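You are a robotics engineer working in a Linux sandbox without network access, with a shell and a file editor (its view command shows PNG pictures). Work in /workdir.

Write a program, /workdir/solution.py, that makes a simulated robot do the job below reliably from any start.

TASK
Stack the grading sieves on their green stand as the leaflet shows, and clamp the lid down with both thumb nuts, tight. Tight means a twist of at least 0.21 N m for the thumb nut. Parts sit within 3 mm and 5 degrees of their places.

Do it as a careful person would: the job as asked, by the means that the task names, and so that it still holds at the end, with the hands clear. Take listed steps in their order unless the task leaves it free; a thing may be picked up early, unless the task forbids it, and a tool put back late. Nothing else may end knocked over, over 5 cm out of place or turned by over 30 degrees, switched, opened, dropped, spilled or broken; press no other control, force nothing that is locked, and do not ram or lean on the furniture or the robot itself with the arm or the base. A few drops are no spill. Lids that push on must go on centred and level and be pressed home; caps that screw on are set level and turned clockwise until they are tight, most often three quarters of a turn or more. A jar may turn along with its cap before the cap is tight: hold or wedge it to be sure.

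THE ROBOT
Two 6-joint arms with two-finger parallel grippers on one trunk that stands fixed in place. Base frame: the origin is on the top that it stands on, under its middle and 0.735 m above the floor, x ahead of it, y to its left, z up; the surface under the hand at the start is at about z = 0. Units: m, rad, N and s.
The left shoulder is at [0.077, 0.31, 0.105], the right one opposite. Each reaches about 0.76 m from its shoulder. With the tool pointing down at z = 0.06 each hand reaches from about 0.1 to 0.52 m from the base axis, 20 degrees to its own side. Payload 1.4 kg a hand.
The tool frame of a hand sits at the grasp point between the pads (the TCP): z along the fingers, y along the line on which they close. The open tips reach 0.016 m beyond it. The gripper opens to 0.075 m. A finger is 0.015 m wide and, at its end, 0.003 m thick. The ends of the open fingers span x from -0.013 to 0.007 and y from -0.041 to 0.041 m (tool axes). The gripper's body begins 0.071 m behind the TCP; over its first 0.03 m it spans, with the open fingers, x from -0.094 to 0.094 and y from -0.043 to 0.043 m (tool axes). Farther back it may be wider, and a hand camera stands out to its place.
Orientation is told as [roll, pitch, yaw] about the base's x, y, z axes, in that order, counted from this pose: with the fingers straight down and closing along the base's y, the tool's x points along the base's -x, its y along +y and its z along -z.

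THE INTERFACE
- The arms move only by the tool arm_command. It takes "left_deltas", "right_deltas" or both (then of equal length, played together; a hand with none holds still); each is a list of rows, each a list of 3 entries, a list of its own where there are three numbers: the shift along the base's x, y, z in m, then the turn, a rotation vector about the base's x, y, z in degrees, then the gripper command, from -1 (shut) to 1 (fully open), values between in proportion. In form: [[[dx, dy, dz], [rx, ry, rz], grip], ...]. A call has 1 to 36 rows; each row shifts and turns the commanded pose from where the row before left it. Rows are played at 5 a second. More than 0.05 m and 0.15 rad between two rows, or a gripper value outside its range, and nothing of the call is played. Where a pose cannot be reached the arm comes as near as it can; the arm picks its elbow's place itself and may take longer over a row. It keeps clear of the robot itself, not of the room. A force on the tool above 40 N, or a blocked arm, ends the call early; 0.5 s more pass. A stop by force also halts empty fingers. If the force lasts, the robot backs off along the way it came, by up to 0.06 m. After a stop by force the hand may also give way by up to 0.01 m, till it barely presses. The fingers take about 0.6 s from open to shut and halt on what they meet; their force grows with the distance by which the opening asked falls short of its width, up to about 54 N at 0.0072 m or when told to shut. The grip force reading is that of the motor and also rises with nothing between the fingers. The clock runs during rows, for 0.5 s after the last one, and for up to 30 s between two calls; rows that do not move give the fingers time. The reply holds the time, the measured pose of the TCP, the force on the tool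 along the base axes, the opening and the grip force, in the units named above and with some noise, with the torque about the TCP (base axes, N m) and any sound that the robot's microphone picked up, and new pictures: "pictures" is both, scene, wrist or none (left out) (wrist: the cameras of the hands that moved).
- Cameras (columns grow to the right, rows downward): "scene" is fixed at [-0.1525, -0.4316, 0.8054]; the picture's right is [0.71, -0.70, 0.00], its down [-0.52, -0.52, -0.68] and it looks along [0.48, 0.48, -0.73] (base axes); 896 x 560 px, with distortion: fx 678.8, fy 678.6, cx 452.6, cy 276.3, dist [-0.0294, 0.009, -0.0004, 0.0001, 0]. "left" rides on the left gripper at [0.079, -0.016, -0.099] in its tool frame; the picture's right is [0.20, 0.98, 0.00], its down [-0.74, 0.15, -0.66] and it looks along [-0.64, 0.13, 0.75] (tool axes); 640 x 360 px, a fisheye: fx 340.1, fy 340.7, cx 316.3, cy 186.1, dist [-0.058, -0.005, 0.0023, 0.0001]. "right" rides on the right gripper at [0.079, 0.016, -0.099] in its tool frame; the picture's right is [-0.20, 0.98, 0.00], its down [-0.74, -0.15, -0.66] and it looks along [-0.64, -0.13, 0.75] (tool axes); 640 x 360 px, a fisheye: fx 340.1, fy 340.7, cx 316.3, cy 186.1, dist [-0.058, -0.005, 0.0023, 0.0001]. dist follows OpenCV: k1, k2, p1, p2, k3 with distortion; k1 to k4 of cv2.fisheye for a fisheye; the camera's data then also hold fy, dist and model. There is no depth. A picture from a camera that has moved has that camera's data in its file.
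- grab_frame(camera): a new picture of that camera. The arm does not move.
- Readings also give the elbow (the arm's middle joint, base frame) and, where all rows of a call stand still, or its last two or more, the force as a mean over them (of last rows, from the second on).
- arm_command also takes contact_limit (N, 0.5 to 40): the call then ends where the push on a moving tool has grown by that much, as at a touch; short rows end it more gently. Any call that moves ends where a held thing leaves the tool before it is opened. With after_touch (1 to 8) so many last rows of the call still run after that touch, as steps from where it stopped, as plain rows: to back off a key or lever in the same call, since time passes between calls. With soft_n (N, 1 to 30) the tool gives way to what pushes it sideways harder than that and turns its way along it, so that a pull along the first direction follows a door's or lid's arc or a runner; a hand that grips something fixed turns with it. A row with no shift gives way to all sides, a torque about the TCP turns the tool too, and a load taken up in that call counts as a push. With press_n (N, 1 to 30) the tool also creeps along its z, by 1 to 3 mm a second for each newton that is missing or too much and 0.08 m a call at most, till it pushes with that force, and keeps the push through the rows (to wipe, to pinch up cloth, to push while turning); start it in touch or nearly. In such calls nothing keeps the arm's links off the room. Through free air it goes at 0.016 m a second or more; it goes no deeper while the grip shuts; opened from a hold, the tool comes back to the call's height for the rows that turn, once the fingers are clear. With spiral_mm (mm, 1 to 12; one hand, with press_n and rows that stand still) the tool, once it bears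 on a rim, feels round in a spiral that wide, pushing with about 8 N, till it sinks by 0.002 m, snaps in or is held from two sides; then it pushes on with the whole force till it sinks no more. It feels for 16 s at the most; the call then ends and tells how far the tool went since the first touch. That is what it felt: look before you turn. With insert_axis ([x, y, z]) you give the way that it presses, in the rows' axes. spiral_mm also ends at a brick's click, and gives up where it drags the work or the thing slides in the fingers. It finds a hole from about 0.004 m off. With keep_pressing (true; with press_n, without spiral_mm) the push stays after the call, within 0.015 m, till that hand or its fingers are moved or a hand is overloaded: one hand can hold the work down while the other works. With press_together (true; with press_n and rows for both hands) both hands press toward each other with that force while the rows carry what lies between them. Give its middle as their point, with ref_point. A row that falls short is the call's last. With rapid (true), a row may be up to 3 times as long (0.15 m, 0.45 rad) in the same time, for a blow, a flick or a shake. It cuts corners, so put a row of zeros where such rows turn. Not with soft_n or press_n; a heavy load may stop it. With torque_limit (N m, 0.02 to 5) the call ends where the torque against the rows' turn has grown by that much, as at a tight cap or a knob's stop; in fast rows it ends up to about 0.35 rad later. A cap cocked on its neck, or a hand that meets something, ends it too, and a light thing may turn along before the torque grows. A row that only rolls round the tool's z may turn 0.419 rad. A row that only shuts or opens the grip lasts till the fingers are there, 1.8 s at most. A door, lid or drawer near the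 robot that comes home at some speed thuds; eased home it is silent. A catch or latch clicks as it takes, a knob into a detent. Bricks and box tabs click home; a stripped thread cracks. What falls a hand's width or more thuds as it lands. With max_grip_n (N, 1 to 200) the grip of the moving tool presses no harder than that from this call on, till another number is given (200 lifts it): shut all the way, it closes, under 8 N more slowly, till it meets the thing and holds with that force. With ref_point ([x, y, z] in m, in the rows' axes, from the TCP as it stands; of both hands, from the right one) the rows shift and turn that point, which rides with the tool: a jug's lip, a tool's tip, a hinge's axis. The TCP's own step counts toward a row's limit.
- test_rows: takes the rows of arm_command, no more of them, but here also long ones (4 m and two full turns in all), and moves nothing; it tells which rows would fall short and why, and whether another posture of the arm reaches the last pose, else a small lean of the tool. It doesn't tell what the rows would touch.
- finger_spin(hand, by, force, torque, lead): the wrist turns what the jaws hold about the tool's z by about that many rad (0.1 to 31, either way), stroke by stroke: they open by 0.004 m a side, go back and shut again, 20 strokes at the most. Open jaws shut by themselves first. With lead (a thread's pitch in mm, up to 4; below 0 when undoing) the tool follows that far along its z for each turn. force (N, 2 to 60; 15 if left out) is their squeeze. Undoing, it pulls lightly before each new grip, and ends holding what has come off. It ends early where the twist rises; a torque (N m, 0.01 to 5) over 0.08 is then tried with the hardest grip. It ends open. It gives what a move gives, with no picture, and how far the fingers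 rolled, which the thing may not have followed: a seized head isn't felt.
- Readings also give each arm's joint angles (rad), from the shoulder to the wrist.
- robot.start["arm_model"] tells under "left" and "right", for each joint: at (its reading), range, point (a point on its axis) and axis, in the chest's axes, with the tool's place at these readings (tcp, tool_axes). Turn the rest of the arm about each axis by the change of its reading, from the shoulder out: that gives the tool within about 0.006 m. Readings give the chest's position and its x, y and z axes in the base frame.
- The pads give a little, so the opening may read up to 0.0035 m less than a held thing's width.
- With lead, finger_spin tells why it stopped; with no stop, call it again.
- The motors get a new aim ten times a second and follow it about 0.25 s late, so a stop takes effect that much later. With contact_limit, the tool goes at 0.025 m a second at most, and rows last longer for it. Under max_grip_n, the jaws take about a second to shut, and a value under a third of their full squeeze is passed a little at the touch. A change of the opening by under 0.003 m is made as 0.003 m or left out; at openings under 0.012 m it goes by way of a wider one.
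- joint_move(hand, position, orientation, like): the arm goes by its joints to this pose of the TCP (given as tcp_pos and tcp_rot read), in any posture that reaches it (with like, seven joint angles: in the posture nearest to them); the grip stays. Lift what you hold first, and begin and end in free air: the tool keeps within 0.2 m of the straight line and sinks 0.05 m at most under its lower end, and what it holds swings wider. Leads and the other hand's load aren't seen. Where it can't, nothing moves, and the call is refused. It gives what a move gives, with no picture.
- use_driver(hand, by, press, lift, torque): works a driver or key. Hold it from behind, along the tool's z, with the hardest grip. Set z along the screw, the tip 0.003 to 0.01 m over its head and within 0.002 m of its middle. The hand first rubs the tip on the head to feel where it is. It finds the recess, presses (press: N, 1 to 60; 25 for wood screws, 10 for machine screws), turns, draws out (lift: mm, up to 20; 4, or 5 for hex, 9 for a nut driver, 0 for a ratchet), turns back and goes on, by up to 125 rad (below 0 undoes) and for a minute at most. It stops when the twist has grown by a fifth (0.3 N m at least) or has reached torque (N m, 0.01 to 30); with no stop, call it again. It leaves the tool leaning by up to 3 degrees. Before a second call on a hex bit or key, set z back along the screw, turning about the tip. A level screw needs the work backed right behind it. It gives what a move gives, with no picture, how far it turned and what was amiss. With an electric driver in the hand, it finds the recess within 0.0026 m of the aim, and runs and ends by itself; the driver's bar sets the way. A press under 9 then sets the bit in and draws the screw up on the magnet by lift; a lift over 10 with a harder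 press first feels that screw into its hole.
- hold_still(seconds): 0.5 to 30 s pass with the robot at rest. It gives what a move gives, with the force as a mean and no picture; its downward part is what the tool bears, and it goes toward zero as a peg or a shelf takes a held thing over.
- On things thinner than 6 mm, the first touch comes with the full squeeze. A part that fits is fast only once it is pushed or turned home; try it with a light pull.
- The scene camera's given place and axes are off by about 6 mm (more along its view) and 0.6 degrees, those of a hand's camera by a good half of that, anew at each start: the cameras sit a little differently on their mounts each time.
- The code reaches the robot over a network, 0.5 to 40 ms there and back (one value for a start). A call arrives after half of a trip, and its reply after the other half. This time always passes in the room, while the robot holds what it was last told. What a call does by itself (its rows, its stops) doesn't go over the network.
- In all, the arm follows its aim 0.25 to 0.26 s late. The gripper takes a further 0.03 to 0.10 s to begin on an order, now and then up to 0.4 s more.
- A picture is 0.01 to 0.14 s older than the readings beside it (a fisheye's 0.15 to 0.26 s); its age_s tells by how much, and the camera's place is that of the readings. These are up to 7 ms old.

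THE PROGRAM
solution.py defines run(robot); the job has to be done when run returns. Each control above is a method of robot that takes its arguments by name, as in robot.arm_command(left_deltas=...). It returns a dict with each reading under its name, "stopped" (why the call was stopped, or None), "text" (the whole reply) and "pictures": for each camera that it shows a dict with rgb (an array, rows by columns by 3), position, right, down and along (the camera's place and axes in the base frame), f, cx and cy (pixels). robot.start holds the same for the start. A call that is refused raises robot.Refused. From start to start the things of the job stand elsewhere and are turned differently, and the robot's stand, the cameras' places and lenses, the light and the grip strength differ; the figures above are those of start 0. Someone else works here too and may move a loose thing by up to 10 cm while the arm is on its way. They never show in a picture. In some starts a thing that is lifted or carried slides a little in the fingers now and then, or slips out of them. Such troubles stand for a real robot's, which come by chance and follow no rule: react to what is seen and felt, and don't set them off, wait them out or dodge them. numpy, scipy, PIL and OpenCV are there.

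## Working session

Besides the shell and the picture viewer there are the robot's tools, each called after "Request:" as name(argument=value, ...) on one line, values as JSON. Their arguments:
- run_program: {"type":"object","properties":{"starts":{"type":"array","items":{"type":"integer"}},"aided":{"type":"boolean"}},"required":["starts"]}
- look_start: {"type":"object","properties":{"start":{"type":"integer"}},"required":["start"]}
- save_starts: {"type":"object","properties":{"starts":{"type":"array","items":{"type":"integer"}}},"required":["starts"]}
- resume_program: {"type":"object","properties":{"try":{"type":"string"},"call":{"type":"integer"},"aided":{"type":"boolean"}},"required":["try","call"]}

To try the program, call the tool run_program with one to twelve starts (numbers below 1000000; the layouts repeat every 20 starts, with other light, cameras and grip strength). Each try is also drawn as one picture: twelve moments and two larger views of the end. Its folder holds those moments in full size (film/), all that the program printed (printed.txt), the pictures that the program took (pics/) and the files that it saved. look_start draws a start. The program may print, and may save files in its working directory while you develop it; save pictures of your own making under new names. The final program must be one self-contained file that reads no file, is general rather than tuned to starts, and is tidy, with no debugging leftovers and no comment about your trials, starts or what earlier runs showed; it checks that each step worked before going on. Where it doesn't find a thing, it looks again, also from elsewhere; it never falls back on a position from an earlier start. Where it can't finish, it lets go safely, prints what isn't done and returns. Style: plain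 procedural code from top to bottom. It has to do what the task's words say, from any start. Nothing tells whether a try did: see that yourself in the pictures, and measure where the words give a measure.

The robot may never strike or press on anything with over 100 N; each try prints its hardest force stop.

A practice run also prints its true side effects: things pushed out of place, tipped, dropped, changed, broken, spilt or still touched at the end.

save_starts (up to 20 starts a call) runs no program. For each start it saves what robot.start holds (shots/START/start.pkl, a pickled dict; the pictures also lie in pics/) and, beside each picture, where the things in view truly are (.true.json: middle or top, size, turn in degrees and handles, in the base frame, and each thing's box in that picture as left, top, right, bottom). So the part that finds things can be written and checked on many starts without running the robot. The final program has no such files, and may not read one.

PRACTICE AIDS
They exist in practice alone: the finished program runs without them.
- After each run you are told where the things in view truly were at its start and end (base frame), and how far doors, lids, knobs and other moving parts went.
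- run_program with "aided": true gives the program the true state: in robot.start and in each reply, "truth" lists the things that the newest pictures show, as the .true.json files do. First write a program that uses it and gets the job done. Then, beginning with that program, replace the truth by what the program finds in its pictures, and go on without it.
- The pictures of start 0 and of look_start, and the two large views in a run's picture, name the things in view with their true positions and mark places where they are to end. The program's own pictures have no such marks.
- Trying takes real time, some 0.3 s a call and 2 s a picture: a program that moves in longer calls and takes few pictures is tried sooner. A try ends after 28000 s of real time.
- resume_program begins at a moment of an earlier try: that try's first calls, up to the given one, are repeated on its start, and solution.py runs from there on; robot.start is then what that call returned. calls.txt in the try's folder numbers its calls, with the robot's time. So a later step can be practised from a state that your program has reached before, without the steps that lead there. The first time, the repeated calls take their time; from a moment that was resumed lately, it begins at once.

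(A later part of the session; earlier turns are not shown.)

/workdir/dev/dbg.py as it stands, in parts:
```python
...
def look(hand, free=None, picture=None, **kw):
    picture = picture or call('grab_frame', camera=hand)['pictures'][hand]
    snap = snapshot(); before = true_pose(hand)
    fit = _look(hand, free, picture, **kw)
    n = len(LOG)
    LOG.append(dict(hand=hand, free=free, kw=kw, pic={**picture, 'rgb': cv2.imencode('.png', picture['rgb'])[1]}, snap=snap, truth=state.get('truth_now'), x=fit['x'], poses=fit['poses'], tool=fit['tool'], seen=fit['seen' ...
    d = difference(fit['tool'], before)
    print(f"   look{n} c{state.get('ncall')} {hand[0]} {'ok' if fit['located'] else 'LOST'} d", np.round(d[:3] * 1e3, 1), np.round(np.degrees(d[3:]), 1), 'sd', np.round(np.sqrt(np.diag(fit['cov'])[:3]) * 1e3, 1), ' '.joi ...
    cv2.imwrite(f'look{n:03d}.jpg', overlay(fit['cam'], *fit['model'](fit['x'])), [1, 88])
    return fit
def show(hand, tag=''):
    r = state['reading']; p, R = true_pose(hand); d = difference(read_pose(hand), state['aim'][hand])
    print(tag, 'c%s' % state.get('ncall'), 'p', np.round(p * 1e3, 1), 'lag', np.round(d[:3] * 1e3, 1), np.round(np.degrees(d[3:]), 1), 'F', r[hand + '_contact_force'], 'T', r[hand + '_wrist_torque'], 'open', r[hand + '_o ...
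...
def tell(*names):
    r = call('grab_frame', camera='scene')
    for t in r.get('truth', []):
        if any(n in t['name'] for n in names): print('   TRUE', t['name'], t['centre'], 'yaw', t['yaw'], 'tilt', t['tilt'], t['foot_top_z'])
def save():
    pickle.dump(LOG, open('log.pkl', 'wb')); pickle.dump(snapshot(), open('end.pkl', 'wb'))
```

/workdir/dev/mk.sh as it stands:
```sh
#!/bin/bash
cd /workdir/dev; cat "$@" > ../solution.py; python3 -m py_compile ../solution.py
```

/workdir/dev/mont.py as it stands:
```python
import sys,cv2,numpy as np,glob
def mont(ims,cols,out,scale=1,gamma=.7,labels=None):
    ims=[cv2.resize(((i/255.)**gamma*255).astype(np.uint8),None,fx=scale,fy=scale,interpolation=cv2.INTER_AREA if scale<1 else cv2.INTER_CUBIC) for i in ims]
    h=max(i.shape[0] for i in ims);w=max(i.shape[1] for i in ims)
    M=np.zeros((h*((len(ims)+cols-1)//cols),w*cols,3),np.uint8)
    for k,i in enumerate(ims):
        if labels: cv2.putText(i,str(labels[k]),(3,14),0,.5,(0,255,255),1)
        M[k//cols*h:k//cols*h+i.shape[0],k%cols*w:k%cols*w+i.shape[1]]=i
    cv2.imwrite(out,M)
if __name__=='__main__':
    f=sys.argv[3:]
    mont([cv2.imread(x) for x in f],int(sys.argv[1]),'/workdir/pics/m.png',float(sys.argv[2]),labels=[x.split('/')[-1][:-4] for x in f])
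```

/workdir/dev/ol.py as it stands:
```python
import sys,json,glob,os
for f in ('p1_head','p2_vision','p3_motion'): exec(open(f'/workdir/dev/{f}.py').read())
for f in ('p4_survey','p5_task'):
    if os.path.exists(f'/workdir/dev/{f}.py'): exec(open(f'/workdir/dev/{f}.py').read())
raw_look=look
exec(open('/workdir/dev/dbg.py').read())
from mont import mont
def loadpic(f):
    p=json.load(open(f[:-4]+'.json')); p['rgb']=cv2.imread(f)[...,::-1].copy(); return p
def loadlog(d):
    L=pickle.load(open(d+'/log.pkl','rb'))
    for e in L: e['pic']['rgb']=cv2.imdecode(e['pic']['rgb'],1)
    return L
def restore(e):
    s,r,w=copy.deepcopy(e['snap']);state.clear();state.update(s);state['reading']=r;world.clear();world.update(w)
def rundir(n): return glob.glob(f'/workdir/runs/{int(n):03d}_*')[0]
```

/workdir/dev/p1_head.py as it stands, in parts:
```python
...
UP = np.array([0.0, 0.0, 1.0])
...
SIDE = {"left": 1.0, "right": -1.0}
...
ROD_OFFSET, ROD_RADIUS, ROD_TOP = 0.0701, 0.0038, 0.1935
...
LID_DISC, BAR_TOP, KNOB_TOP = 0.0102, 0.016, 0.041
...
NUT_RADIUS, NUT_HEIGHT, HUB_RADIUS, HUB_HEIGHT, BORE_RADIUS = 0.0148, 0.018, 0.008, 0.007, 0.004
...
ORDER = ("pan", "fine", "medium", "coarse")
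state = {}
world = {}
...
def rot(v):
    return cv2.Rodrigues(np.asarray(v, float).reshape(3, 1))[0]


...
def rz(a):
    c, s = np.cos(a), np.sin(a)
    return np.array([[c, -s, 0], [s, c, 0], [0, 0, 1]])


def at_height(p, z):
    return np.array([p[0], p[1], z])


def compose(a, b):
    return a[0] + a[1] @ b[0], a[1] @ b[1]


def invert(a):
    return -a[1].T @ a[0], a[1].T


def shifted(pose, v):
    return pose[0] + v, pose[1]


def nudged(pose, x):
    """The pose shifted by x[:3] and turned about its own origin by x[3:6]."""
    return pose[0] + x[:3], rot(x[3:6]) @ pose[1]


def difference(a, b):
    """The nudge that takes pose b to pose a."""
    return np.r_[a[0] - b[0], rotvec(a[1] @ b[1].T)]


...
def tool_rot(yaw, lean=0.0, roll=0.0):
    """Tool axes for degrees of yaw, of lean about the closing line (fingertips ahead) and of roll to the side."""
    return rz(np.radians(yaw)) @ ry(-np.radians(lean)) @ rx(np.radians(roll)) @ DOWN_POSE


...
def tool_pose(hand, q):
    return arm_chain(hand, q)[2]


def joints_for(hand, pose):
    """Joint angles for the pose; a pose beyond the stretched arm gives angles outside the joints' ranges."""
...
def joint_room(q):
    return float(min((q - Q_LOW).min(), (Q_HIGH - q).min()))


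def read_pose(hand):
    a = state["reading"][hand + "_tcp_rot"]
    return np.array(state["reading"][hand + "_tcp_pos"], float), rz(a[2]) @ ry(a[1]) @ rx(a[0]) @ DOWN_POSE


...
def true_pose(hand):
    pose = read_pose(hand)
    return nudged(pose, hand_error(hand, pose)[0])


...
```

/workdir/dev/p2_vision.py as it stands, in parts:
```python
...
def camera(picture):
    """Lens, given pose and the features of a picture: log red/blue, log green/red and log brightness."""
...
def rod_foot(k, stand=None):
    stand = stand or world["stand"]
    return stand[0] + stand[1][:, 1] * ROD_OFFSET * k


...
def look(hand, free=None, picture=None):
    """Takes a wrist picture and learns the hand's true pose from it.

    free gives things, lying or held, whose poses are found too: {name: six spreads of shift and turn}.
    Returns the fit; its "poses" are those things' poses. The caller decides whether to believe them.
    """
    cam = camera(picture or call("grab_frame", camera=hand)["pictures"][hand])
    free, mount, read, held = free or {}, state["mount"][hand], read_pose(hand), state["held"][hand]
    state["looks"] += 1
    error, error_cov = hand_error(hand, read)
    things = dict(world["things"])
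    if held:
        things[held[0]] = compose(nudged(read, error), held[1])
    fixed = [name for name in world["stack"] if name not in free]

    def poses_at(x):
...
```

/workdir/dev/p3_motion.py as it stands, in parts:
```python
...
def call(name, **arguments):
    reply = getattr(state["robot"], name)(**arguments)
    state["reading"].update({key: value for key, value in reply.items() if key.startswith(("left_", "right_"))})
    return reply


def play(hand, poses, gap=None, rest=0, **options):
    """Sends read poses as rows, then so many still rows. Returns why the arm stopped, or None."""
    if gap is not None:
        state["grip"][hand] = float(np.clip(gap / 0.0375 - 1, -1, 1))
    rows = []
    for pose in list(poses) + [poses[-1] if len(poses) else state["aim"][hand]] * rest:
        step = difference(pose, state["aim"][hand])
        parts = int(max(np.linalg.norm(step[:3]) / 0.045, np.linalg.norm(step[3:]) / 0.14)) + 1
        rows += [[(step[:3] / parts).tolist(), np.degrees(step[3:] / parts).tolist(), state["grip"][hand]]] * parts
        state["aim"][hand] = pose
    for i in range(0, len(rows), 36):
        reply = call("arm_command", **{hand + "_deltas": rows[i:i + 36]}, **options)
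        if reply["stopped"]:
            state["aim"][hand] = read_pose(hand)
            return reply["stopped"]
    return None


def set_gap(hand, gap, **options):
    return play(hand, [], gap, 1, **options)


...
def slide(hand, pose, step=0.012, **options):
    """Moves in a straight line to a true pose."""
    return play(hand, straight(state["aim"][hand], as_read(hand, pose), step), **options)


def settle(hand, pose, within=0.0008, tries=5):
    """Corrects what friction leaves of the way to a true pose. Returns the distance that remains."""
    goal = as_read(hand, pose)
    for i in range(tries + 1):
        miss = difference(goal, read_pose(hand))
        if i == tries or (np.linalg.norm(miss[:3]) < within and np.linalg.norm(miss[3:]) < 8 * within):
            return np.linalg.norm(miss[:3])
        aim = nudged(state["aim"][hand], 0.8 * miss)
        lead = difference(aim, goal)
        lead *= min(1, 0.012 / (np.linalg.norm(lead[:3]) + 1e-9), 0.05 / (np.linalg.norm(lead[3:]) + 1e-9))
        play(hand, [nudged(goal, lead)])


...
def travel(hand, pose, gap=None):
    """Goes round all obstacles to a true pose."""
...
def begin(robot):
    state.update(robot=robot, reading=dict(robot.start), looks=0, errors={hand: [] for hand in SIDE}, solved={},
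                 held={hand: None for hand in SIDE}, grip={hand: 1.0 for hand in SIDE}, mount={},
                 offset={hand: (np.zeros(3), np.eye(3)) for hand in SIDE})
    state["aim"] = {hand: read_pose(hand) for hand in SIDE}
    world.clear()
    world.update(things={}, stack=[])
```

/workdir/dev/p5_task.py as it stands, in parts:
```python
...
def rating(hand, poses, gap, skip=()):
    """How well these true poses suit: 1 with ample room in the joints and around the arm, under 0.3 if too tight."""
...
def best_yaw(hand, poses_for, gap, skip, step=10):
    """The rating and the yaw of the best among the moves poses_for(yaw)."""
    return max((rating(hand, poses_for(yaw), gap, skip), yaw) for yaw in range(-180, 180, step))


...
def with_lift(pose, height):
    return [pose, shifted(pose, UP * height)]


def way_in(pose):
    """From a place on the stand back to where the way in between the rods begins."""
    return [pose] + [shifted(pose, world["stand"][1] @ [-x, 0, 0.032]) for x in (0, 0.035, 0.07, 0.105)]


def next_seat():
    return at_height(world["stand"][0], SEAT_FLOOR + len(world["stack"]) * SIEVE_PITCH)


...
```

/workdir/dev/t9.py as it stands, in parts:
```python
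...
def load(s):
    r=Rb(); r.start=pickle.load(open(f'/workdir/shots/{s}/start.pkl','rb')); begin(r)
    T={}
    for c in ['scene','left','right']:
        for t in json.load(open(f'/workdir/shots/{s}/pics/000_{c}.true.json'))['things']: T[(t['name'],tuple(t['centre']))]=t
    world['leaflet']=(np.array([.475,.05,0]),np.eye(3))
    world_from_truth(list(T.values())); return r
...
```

View /workdir/pics/m.png

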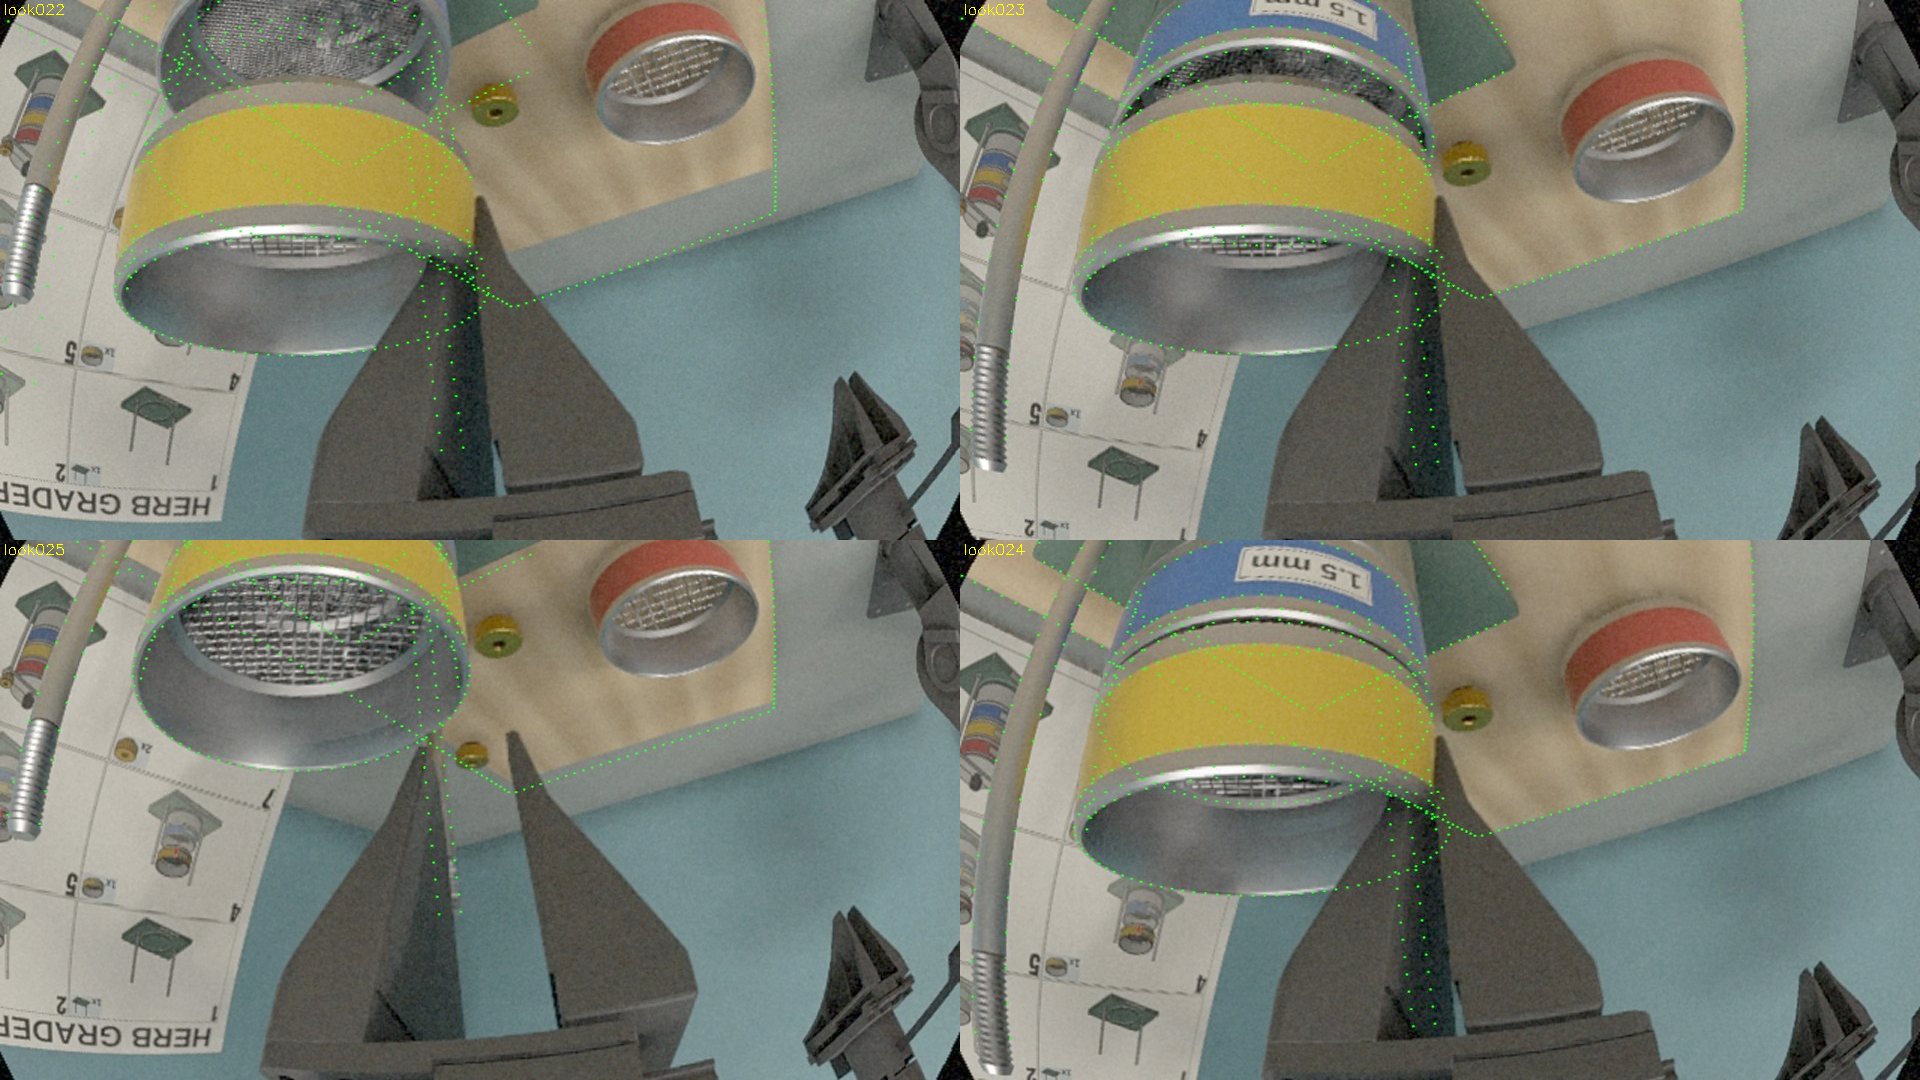

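```bash
cd /workdir/dev; python3 - <<'E'
s=open('p2_vision.py').read()
s=s.replace("""    cam = camera(picture or call("grab_frame", camera=hand)["pictures"][hand])
    free, mount""","""    cam = camera(picture or still_picture(hand))
    free, mount""")
open('p2_vision.py','w').write(s)
s=open('p3_motion.py').read()
s=s.replace('''def play(hand''','''def come_to_rest(hand):
    for _ in range(6):
        before = read_pose(hand)
        call("hold_still", seconds=0.5)
        moved = difference(read_pose(hand), before)
        if np.linalg.norm(moved[:3]) < 0.0006 and np.linalg.norm(moved[3:]) < 0.003:
            return


def still_picture(hand):
    """A wrist picture that fits the readings, although it is older than they are."""
    come_to_rest(hand)
    return call("grab_frame", camera=hand)["pictures"][hand]


def play(hand''',1)
s=s.replace("play(hand, [nudged(goal, lead)])","play(hand, [nudged(goal, lead)], rest=2)")
open('p3_motion.py','w').write(s)
s=open('dbg.py').read()
s=s.replace("picture = picture or call('grab_frame', camera=hand)['pictures'][hand]","picture = picture or still_picture(hand)")
s+='''
def resume(robot, path):
    s, r, w = pickle.load(open(path, 'rb'))
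    begin(robot); state.update(s); state['reading'].update(r); state['reading'].update({k: v for k, v in robot.start.items() if k.startswith(('left_', 'right_'))}); world.update(w)
def park(h):
    travel(h, tool_pose(h, np.array([.9*SIDE[h], -.45, 1.75, 1.3, 0, 0])))
'''
open('dbg.py','w').write(s)
E
cat >> p5_task.py <<'E'


def knob_grip(foot, yaw, lean):
    R = tool_rot(yaw, lean)
    return foot + UP * (KNOB_TOP - 0.005) + R @ [0.002, 0, 0], R


def yaw_of(R):
    return np.degrees(np.arctan2(R[1, 0], R[0, 0]))


def plan_lid():
    """The best way to bring the lid onto the rods: rating, hand, lean, yaw to pick up and yaw to put down."""
    lid, seat, plans = world["things"]["lid"], next_seat(), []
    turn = yaw_of(world["stand"][1]) + 90 - yaw_of(lid[1])
    for hand in SIDE:
        for lean, liking in ((30, 0.0), (38, -0.1), (23, -0.05)):
            for yaw in range(-90, 91, 10):
                put = rating(hand, way_in(knob_grip(seat, yaw, lean))[:4], 0.04, ["lid"])
                for pick_yaw in (yaw - turn, yaw - turn + 180) if put > 0.3 else ():
                    pick = rating(hand, with_lift(knob_grip(lid[0], pick_yaw, lean), 0.05), 0.05, ["lid"])
                    plans.append((min(pick, put) + liking - abs(yaw) / 300, hand, lean, pick_yaw, yaw))
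    return max(plans, default=(-1,))
E
cat > e5.py <<'E'

def run(robot):
    resume(robot, '/workdir/runs/007_start0/end.pkl')
    for n,k in enumerate(world['stack']): world['things'][k]=(np.array([.3925,.096,.027+.034*n]),np.eye(3))
    try:
        pl = plan_lid(); print(pl)
        _, h, lean, yaw_pick, yaw_place = pl
        name = 'lid'; T = world['things'][name]; seat = next_seat()
        g = knob_grip(T[0], yaw_pick, lean)
        travel(h, shifted(g, UP * .06), .05)
        f = look(h, {name: [.004, .004, 0, 0, 0, .05]}); T = world['things'][name] = f['poses'][name]
        g = knob_grip(T[0], yaw_pick, lean)
        slide(h, shifted(g, UP * .025)); f = look(h, {name: [.002, .002, 0, 0, 0, .02]}); slide(h, g); settle(h, g); show(h, 'at grasp')
        f = look(h, {name: [.002, .002, 0, 0, 0, .02]})
        set_gap(h, 0); show(h, 'shut'); tell(name)
        state['held'][h] = (name, compose(invert(true_pose(h)), world['things'].pop(name)))
        slide(h, shifted(g, UP * .05)); show(h, 'lifted')
        def relook():
            f = look(h, {name: [.002, .002, .002, .03, .03, .03]}); state['held'][h] = (name, compose(invert(f['tool']), f['poses'][name])); print('      yaw', yaw_of(f['poses'][name][1]), 'inhand', state['held'][h][1][0])
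        relook(); tell(name)
        def goal(up):
            now = tool_rot(yaw_place, lean) @ state['held'][h][1][1]
            R = world['stand'][1] @ rz(np.pi / 2 * np.sign(now[1, 0]))
            return compose((seat + UP * up, R), invert(state['held'][h][1]))
        travel(h, shifted(goal(.036), [-.07, 0, 0])); relook(); tell(name)
        slide(h, goal(.034)); relook(); settle(h, goal(.026)); relook(); settle(h, goal(.026)); relook(); show(h, 'hover'); tell(name)
        for up in range(9):
            play(h, [shifted(state['aim'][h], -UP * .004)], rest=2); show(h, up)
        relook(); tell(name)
    except Exception: traceback.print_exc(file=__import__('sys').stdout)
    save()
E
./mk.sh p1_head.py p2_vision.py p3_motion.py p5_task.py dbg.py e5.py; tail -3 ../runs/007_start0/calls.txt | cut -c1-200
```

```text
160 162.5 s grab_frame
161 168.6 s arm_command
162 169.3 s arm_command
```

Request:
resume_program(try="007_start0", call=162, aided=true)

```text
start 0: the program ran to its end; ended at 229 s after 53 calls; force stops 0; side effects: sieve lid is still touched; picture: runs/008_start0/film.png
truly, at the start (base frame, m): catch pan middle [0.281, -0.074, 0.03], turned -90.0 degrees; fine sieve middle [0.303, 0.426, 0.03], turned 32.0 degrees; medium sieve middle [0.337, -0.286, 0.03], turned 20.0 degrees; coarse sieve middle [0.281, 0.266, 0.03], turned -90.0 degrees; clamp lid middle [0.441, -0.109, 0.03], turned -78.0 degrees; thumb nut middle [0.488, 0.386, 0.018], turned 18.0 degrees; thumb nut middle [0.389, 0.248, 0.018], turned -149.0 degrees; sieve work board middle [0.351, 0.096, 0.005], turned -90.0 degrees; sieve stand middle [0.391, 0.096, 0.101], turned -90.0 degrees; sieve leaflet middle [0.626, 0.029, 0.133], turned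 -89.0 degrees
truly, at the end (base frame, m): catch pan middle [0.392, 0.096, 0.048], turned -103.0 degrees; fine sieve middle [0.392, 0.096, 0.082], turned -58.0 degrees; medium sieve middle [0.392, 0.096, 0.116], turned 42.0 degrees; coarse sieve middle [0.392, 0.096, 0.15], turned -151.0 degrees; clamp lid middle [0.391, 0.095, 0.184], turned -89.0 degrees; thumb nut middle [0.488, 0.386, 0.018], turned 18.0 degrees; thumb nut middle [0.389, 0.248, 0.018], turned -149.0 degrees; sieve stand middle [0.391, 0.096, 0.101], turned -90.0 degrees; sieve work board middle [0.351, 0.096, 0.005], turned -90.0 degrees; sieve leaflet middle [0.626, 0.029, 0.133], turned -89.0 degrees
 fine:31/0.74 medium:15/1.00 coarse:17/0.65 lid:177/0.85 | lid [319.6 100.6 195.9] tilt 1.4
      yaw -89.73067603534348 inhand [0.0167 0.0006 0.0317]
   TRUE clamp lid [0.32, 0.1, 0.216] yaw -90.0 tilt 1 [0.193, 0.239]
   look5 c125 l ok d [-1.2 -0.3  0.9] [ 0.1 -0.3 -0.1] sd [0.3 0.2 0.5] board:66/0.94 rods:47/0.83 coarse:37/0.46 lid:176/0.84 | lid [387.3  98.3 192. ] tilt 1.4
      yaw -89.86435391294931 inhand [0.0168 0.0006 0.0316]
   look6 c131 l ok d [0.7 0.7 0.4] [0.  0.  0.2] sd [0.2 0.1 0.4] board:65/0.95 rods:42/0.81 coarse:33/0.73 lid:174/0.86 | lid [391.4  97.2 189.9] tilt 0.9
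      yaw -90.87415285339887 inhand [0.0167 0.0012 0.0319]
   look7 c136 l ok d [-0.3 -0.1 -0.4] [-0.  0.  0.] sd [0.2 0.1 0.4] board:64/0.95 rods:46/0.89 coarse:38/0.58 lid:174/0.85 | lid [390.5  95.4 188.3] tilt 0.1
      yaw -90.0246365581002 inhand [0.0167 0.0011 0.0318]
hover c136 p [388.1  94.9 224.1] lag [-1.3  1.5 -9.3] [ 1.3  2.1 -0.4] F [1.8, -0.2, -2.1] T [0.01, 0.0, 0.03] open 0.0248 53.8
   TRUE clamp lid [0.391, 0.095, 0.208] yaw -89.0 tilt 1 [0.186, 0.231]
0 c137 p [387.6  95.4 219.7] lag [-1.8  1.9 -9.7] [ 1.3  2.1 -0.3] F [1.2, -0.8, -0.9] T [0.0, 0.03, -0.03] open 0.0248 54.2
1 c138 p [387.4  95.3 218. ] lag [-2.1  1.8 -7.3] [ 1.2  1.8 -0.3] F [0.2, 0.1, -1.6] T [0.06, 0.0, -0.03] open 0.0248 53.8
2 c139 p [387.3  95.6 218.1] lag [-2.3  2.1 -3.1] [ 0.9  1.3 -0.2] F [0.6, -0.3, 0.9] T [0.16, 0.05, -0.01] open 0.0248 53.9
3 c140 p [387.1  95.7 218.3] lag [-2.6  2.2  1.2] [ 0.4  0.8 -0.4] F [0.7, -0.4, 1.6] T [0.2, 0.1, 0.02] open 0.0248 54.1
4 c141 p [387.7  95.3 216.5] lag [-2.1  1.7  3.5] [ 0.3  0.3 -0.2] F [1.6, -0.7, 2.3] T [0.21, 0.08, 0.03] open 0.0248 53.9
5 c142 p [388.7  95.6 208. ] lag [-1.1  1.9 -1. ] [ 0.5  0.5 -0.3] F [0.0, 0.4, -1.7] T [-0.01, -0.02, -0.05] open 0.0248 54.1
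6 c143 p [388.8  95.8 203.6] lag [-0.9  2.  -1.5] [ 0.7  0.7 -0.2] F [0.3, 0.1, -0.1] T [0.0, 0.02, -0.04] open 0.0248 53.9
7 c144 p [388.9  95.7 200.3] lag [-0.9  1.8 -0.8] [ 0.6  0.6 -0.2] F [0.9, -0.5, 0.3] T [-0.05, 0.07, -0.04] open 0.0248 54.4
8 c145 p [389.2  96.1 199.8] lag [-0.6  2.2  2.8] [ 0.2  0.2 -0.1] F [2.7, -2.1, 4.2] T [-0.1, 0.11, 0.0] open 0.0248 54.0
   look8 c147 l ok d [ 1.1 -0.1  0.8] [-0.1  0.2 -0.2] sd [0.2 0.1 0.2] board:63/0.94 rods:61/0.74 medium:2/1.00 coarse:101/0.56 lid:179/0.77 | lid [392.7  95.8 164.3] tilt 0.8
      yaw -90.7030832062818 inhand [0.0175 0.0014 0.0314]
   TRUE clamp lid [0.391, 0.095, 0.184] yaw -89.0 tilt 1 [0.162, 0.207]
```

```bash
cd /workdir; head -20 runs/008*/printed.txt | cut -c1-230; python3 dev/mont.py 2 0.9 runs/008_start0/look00{0,2,3,5,7,8}.jpg
```

```text
(np.float64(1.0184939416120138), 'left', 30, np.float64(-18.0), -30)
   look0 c111 l ok d [-5.   1.6 -0.2] [ 0.1 -0.2 -0.2] sd [0.5 0.5 0.2] board:60/0.90 plate:26/0.96 seat:4/0.75 rods:5/0.20 pan:9/0.89 lid:174/0.86 | lid [ 441.8 -109.     9. ] tilt 0.0
   look1 c113 l ok d [-0.2 -1.7 -0.3] [-0.  -0.1 -0.3] sd [0.4 0.4 0.1] board:50/0.94 plate:27/1.00 lid:193/0.84 | lid [ 442.  -108.3    9. ] tilt 0.0
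at grasp c117 p [ 439.9 -108.8   43.9] lag [-1.5 -1.5 -4.5] [ 0.4  0.3 -0.3] F [2.3, -2.6, 0.8] T [0.01, -0.02, 0.02] open 0.0503 0.1
   look2 c118 l ok d [0.6 0.  0.3] [-0.   0.1 -0.1] sd [0.4 0.3 0.1] board:46/0.89 plate:24/1.00 lid:188/0.79 | lid [ 442.1 -108.4    9. ] tilt 0.0
shut c119 p [ 440.3 -108.3   44.7] lag [-1.6 -1.1 -4. ] [ 0.4  0.4 -0.3] F [-0.8, 0.1, -0.5] T [-0.02, -0.08, 0.02] open 0.0248 53.9
   TRUE clamp lid [0.441, -0.109, 0.03] yaw -78.0 tilt 0 [0.009, 0.05]
lifted c120 p [ 436.8 -104.2   83.6] lag [ -3.1   4.2 -10.5] [ 1.2  1.2 -0. ] F [-5.0, 6.5, -5.1] T [-0.03, -0.03, -0.01] open 0.0248 53.9
   look3 c121 l ok d [-0.4 -0.4 -0.3] [-0.1  0.  -0.1] sd [0.4 0.4 0.2] board:42/0.86 plate:30/0.97 seat:5/0.80 rods:4/1.00 pan:7/1.00 lid:176/0.81 | lid [ 437.3 -103.8   47.9] tilt 1.6
      yaw -78.11593907705128 inhand [0.0165 0.0007 0.0317]
   TRUE clamp lid [0.437, -0.105, 0.068] yaw -78.0 tilt 2 [0.044, 0.091]
   look4 c123 l ok d [-0.1  0.2 -0.3] [-0.1 -0.2 -0.1] sd [0.5 0.3 0.5] board:68/0.99 plate:22/0.95 rods:51/0.76 pan:9/0.33 fine:31/0.74 medium:15/1.00 coarse:17/0.65 lid:177/0.85 | lid [319.6 100.6 195.9] tilt 1.4
      yaw -89.73067603534348 inhand [0.0167 0.0006 0.0317]
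   TRUE clamp lid [0.32, 0.1, 0.216] yaw -90.0 tilt 1 [0.193, 0.239]
   look5 c125 l ok d [-1.2 -0.3  0.9] [ 0.1 -0.3 -0.1] sd [0.3 0.2 0.5] board:66/0.94 rods:47/0.83 coarse:37/0.46 lid:176/0.84 | lid [387.3  98.3 192. ] tilt 1.4
      yaw -89.86435391294931 inhand [0.0168 0.0006 0.0316]
   look6 c131 l ok d [0.7 0.7 0.4] [0.  0.  0.2] sd [0.2 0.1 0.4] board:65/0.95 rods:42/0.81 coarse:33/0.73 lid:174/0.86 | lid [391.4  97.2 189.9] tilt 0.9
      yaw -90.87415285339887 inhand [0.0167 0.0012 0.0319]
   look7 c136 l ok d [-0.3 -0.1 -0.4] [-0.  0.  0.] sd [0.2 0.1 0.4] board:64/0.95 rods:46/0.89 coarse:38/0.58 lid:174/0.85 | lid [390.5  95.4 188.3] tilt 0.1
      yaw -90.0246365581002 inhand [0.0167 0.0011 0.0318]
```

View /workdir/pics/m.png

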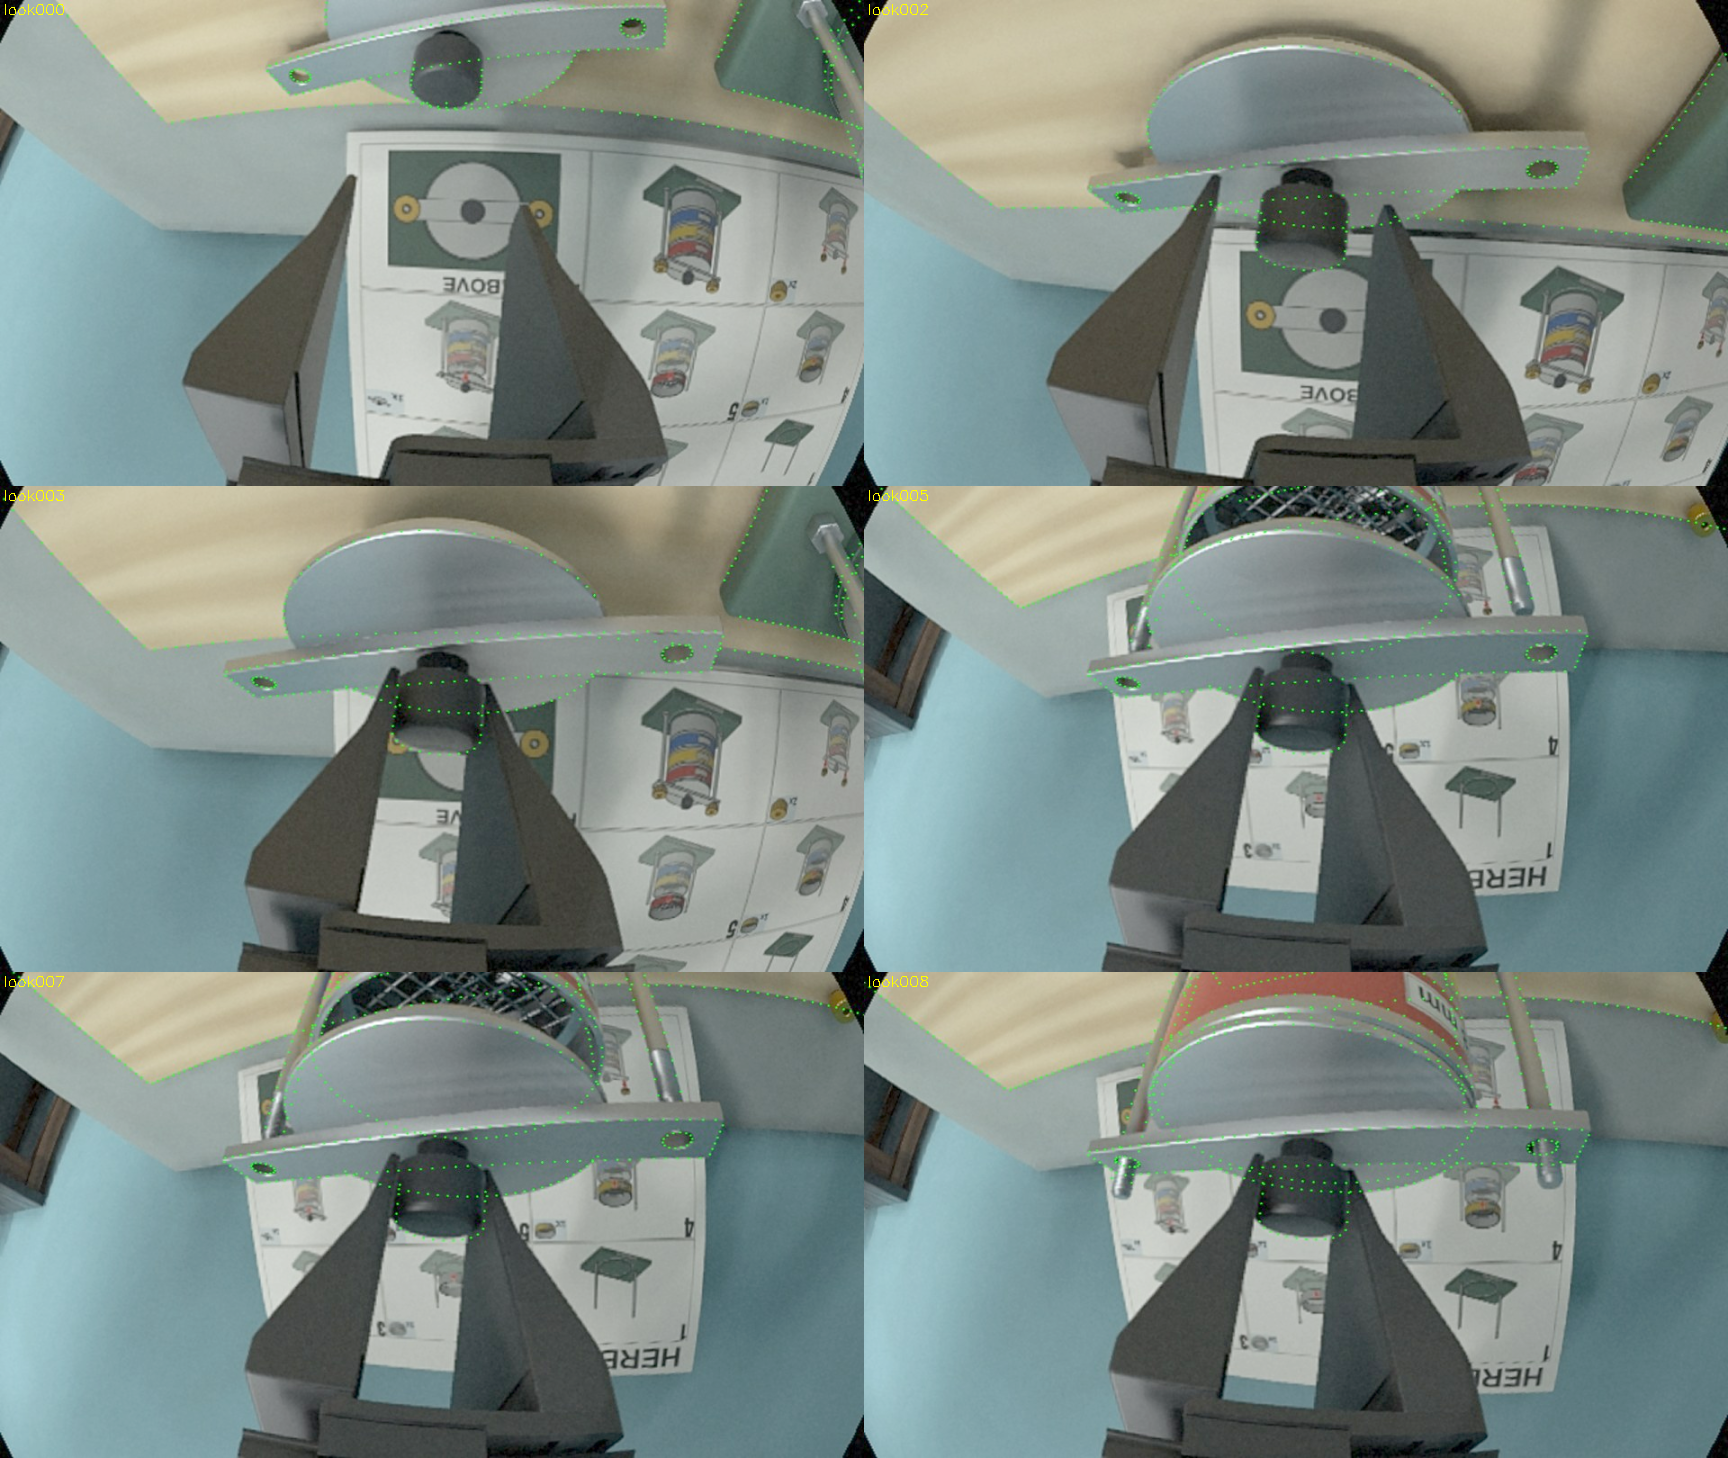

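```bash
cd /workdir/dev; tail -2 ../runs/008_start0/calls.txt; cat >> p5_task.py <<'E'


def nut_grip(nut, yaw, lean):
    """The tool's pose for holding a nut's head with the fingertips; yaw and lean count in the nut's axes."""
    R = nut[1] @ tool_rot(yaw, lean)
    return nut[0] + nut[1][:, 2] * (HUB_HEIGHT + NUT_HEIGHT) / 2 - R @ [0.002, 0, 0.009], R
E
cat > t11.py <<'E'
exec(open('/workdir/dev/t9.py').read().split("def wall_grip")[0])
for s in (0,9,3,13):
    load(s)
    for n,name in enumerate(ORDER): world['things'][name]=(next_seat(),np.eye(3)); world['stack'].append(name)
    world['things']['lid']=(next_seat(),rz(np.pi/2))
    for k in (1,-1):
      for hand in SIDE:
        for lean in (20,25,30,35):
            ok=[]
            for yaw in range(-180,180,5):
                P=[nut_grip((at_height(rod_foot(k),z),np.eye(3)),yaw,lean) for z in (.179,.2)]
                if min(joint_room(joints_for(hand,p)) for p in P)>.12: ok.append((yaw,round(rating(hand,P,.04,[k,'lid']),1)))
            print(s,k,hand,lean,np.round(rod_foot(k),2),ok[:1],ok[-1:],len(ok),min([o[1] for o in ok],default=0))
E
python3 t11.py | sed 's/np.float64//g'
```

```text
214 228.9 s grab_frame
215 229.3 s grab_frame
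0 1 left 20 [0.39 0.17 0.  ] [(-35, (0.8))] [(-5, (0.7))] 7 0.7
0 1 left 25 [0.39 0.17 0.  ] [(-60, (0.8))] [(15, (0.9))] 16 0.8
0 1 left 30 [0.39 0.17 0.  ] [(-70, (0.9))] [(25, (0.9))] 20 0.9
0 1 left 35 [0.39 0.17 0.  ] [(-75, (1.0))] [(30, (1.0))] 22 1.0
0 1 right 20 [0.39 0.17 0.  ] [] [] 0 0
0 1 right 25 [0.39 0.17 0.  ] [] [] 0 0
0 1 right 30 [0.39 0.17 0.  ] [] [] 0 0
0 1 right 35 [0.39 0.17 0.  ] [] [] 0 0
0 -1 left 20 [0.39 0.03 0.  ] [] [] 0 0
0 -1 left 25 [0.39 0.03 0.  ] [(-50, (0.8))] [(-25, (0.7))] 6 0.7
0 -1 left 30 [0.39 0.03 0.  ] [(-75, (0.9))] [(-5, (1.0))] 15 0.9
0 -1 left 35 [0.39 0.03 0.  ] [(-85, (1.0))] [(5, (1.1))] 19 1.0
0 -1 right 20 [0.39 0.03 0.  ] [] [] 0 0
0 -1 right 25 [0.39 0.03 0.  ] [] [] 0 0
0 -1 right 30 [0.39 0.03 0.  ] [(20, (0.7))] [(65, (0.9))] 10 0.7
0 -1 right 35 [0.39 0.03 0.  ] [(5, (0.9))] [(85, (0.8))] 17 0.8
9 1 left 20 [0.34 0.12 0.  ] [(-55, (0.8))] [(-10, (0.7))] 10 0.7
9 1 left 25 [0.34 0.12 0.  ] [(-75, (0.8))] [(10, (0.7))] 18 0.7
9 1 left 30 [0.34 0.12 0.  ] [(-85, (0.7))] [(15, (0.9))] 21 0.7
9 1 left 35 [0.34 0.12 0.  ] [(-90, (0.7))] [(20, (1.0))] 23 0.7
9 1 right 20 [0.34 0.12 0.  ] [] [] 0 0
9 1 right 25 [0.34 0.12 0.  ] [] [] 0 0
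9 1 right 30 [0.34 0.12 0.  ] [] [] 0 0
9 1 right 35 [0.34 0.12 0.  ] [(40, (1.1))] [(75, (1.1))] 8 1.1
9 -1 left 20 [ 0.34 -0.02  0.  ] [] [] 0 0
9 -1 left 25 [ 0.34 -0.02  0.  ] [(-60, (0.8))] [(-35, (0.7))] 6 0.7
9 -1 left 30 [ 0.34 -0.02  0.  ] [(-85, (0.9))] [(-10, (0.7))] 16 0.7
9 -1 left 35 [ 0.34 -0.02  0.  ] [(-95, (0.9))] [(0, (0.8))] 20 0.8
9 -1 right 20 [ 0.34 -0.02  0.  ] [] [] 0 0
9 -1 right 25 [ 0.34 -0.02  0.  ] [(15, (0.8))] [(75, (0.8))] 13 0.8
9 -1 right 30 [ 0.34 -0.02  0.  ] [(0, (0.8))] [(90, (0.8))] 19 0.8
9 -1 right 35 [ 0.34 -0.02  0.  ] [(-5, (1.0))] [(95, (1.0))] 21 1.0
3 1 left 20 [0.34 0.27 0.  ] [(-35, (0.7))] [(20, (0.8))] 12 0.7
3 1 left 25 [0.34 0.27 0.  ] [(-50, (0.8))] [(35, (0.8))] 18 0.8
3 1 left 30 [0.34 0.27 0.  ] [(-55, (0.9))] [(40, (0.9))] 20 0.9
3 1 left 35 [0.34 0.27 0.  ] [(-60, (0.9))] [(45, (0.9))] 22 0.9
3 1 right 20 [0.34 0.27 0.  ] [] [] 0 0
3 1 right 25 [0.34 0.27 0.  ] [] [] 0 0
3 1 right 30 [0.34 0.27 0.  ] [] [] 0 0
3 1 right 35 [0.34 0.27 0.  ] [] [] 0 0
3 -1 left 20 [0.34 0.13 0.  ] [(-55, (0.8))] [(-10, (0.8))] 10 0.8
3 -1 left 25 [0.34 0.13 0.  ] [(-75, (0.8))] [(10, (0.8))] 18 0.8
3 -1 left 30 [0.34 0.13 0.  ] [(-80, (0.9))] [(20, (0.7))] 21 0.7
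3 -1 left 35 [0.34 0.13 0.  ] [(-85, (0.9))] [(25, (0.7))] 23 0.7
3 -1 right 20 [0.34 0.13 0.  ] [] [] 0 0
3 -1 right 25 [0.34 0.13 0.  ] [] [] 0 0
3 -1 right 30 [0.34 0.13 0.  ] [] [] 0 0
3 -1 right 35 [0.34 0.13 0.  ] [] [] 0 0
13 1 left 20 [0.39 0.27 0.  ] [(-30, (0.7))] [(20, (0.7))] 11 0.7
13 1 left 25 [0.39 0.27 0.  ] [(-50, (0.7))] [(35, (0.8))] 18 0.7
13 1 left 30 [0.39 0.27 0.  ] [(-55, (0.9))] [(45, (0.8))] 21 0.8
13 1 left 35 [0.39 0.27 0.  ] [(-60, (0.9))] [(50, (0.8))] 23 0.8
13 1 right 20 [0.39 0.27 0.  ] [] [] 0 0
13 1 right 25 [0.39 0.27 0.  ] [] [] 0 0
13 1 right 30 [0.39 0.27 0.  ] [] [] 0 0
13 1 right 35 [0.39 0.27 0.  ] [] [] 0 0
13 -1 left 20 [0.39 0.13 0.  ] [] [] 0 0
13 -1 left 25 [0.39 0.13 0.  ] [(-65, (0.8))] [(10, (0.7))] 16 0.7
13 -1 left 30 [0.39 0.13 0.  ] [(-75, (0.8))] [(20, (0.8))] 20 0.8
13 -1 left 35 [0.39 0.13 0.  ] [(-80, (0.9))] [(25, (0.9))] 22 0.9
13 -1 right 20 [0.39 0.13 0.  ] [] [] 0 0
13 -1 right 25 [0.39 0.13 0.  ] [] [] 0 0
13 -1 right 30 [0.39 0.13 0.  ] [] [] 0 0
13 -1 right 35 [0.39 0.13 0.  ] [] [] 0 0
```

```bash
cd /workdir/dev; cat > e6.py <<'E'

def run(robot):
    resume(robot, '/workdir/runs/008_start0/end.pkl')
    try:
        h = 'left'; lean = 33
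        set_gap(h, .045); state['held'][h] = None
        world['things']['lid'] = (next_seat(), rz(-np.pi/2)); world['stack'].append('lid')
        p, R = true_pose(h); slide(h, (p + [-.02, 0.01, .035], R)); look(h); tell('lid')
        name = 'nut1'; T = world['things'][name]; print(T[0])
        r, yaw = best_yaw(h, lambda y: with_lift(nut_grip(T, y, lean), .05), .05, [name]); print(r, yaw)
        g = nut_grip(T, yaw, lean)
        travel(h, shifted(g, UP * .05), .05)
        f = look(h, {name: [.004, .004, 0, 0, 0, 0]}); T = world['things'][name] = f['poses'][name]
        g = nut_grip(T, yaw, lean)
        slide(h, shifted(g, UP * .015)); settle(h, shifted(g, UP * .015)); f = look(h, {name: [.002, .002, 0, 0, 0, 0]}); T = world['things'][name] = f['poses'][name]
        g = nut_grip(T, yaw, lean); slide(h, g); settle(h, g); show(h, 'at grasp')
        f = look(h, {name: [.002, .002, 0, 0, 0, 0]})
        set_gap(h, 0); show(h, 'shut'); tell('nut')
        state['held'][h] = (name, compose(invert(true_pose(h)), world['things'].pop(name)))
        slide(h, shifted(g, UP * .05)); show(h, 'lifted')
        def relook():
            f = look(h, {name: [.002, .002, .002, .03, .03, 0]}); state['held'][h] = (name, compose(invert(f['tool']), f['poses'][name])); print('      inhand', state['held'][h][1][0])
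        relook(); tell('nut')
        k = 1; top = at_height(rod_foot(k), ROD_TOP)
        def goal(up, yaw=20):
            R = tool_rot(yaw, lean); ax = R @ state['held'][h][1][1][:, 2]
            R = rot(np.cross(ax, UP)) @ R
            return top + UP * up - R @ state['held'][h][1][0], R
        travel(h, shifted(goal(.02), [-.03, 0, 0])); relook(); tell('nut')
        slide(h, goal(.012)); relook(); settle(h, goal(.003), .0005); relook(); settle(h, goal(.003), .0005); relook(); show(h, 'hover'); tell('nut')
        for up in range(6):
            play(h, [shifted(state['aim'][h], -UP * .003)], rest=2); show(h, up)
        relook(); tell('nut')
    except Exception: traceback.print_exc(file=__import__('sys').stdout)
    save()
E
./mk.sh p1_head.py p2_vision.py p3_motion.py p5_task.py dbg.py e6.py
```

```text
(no output)
```

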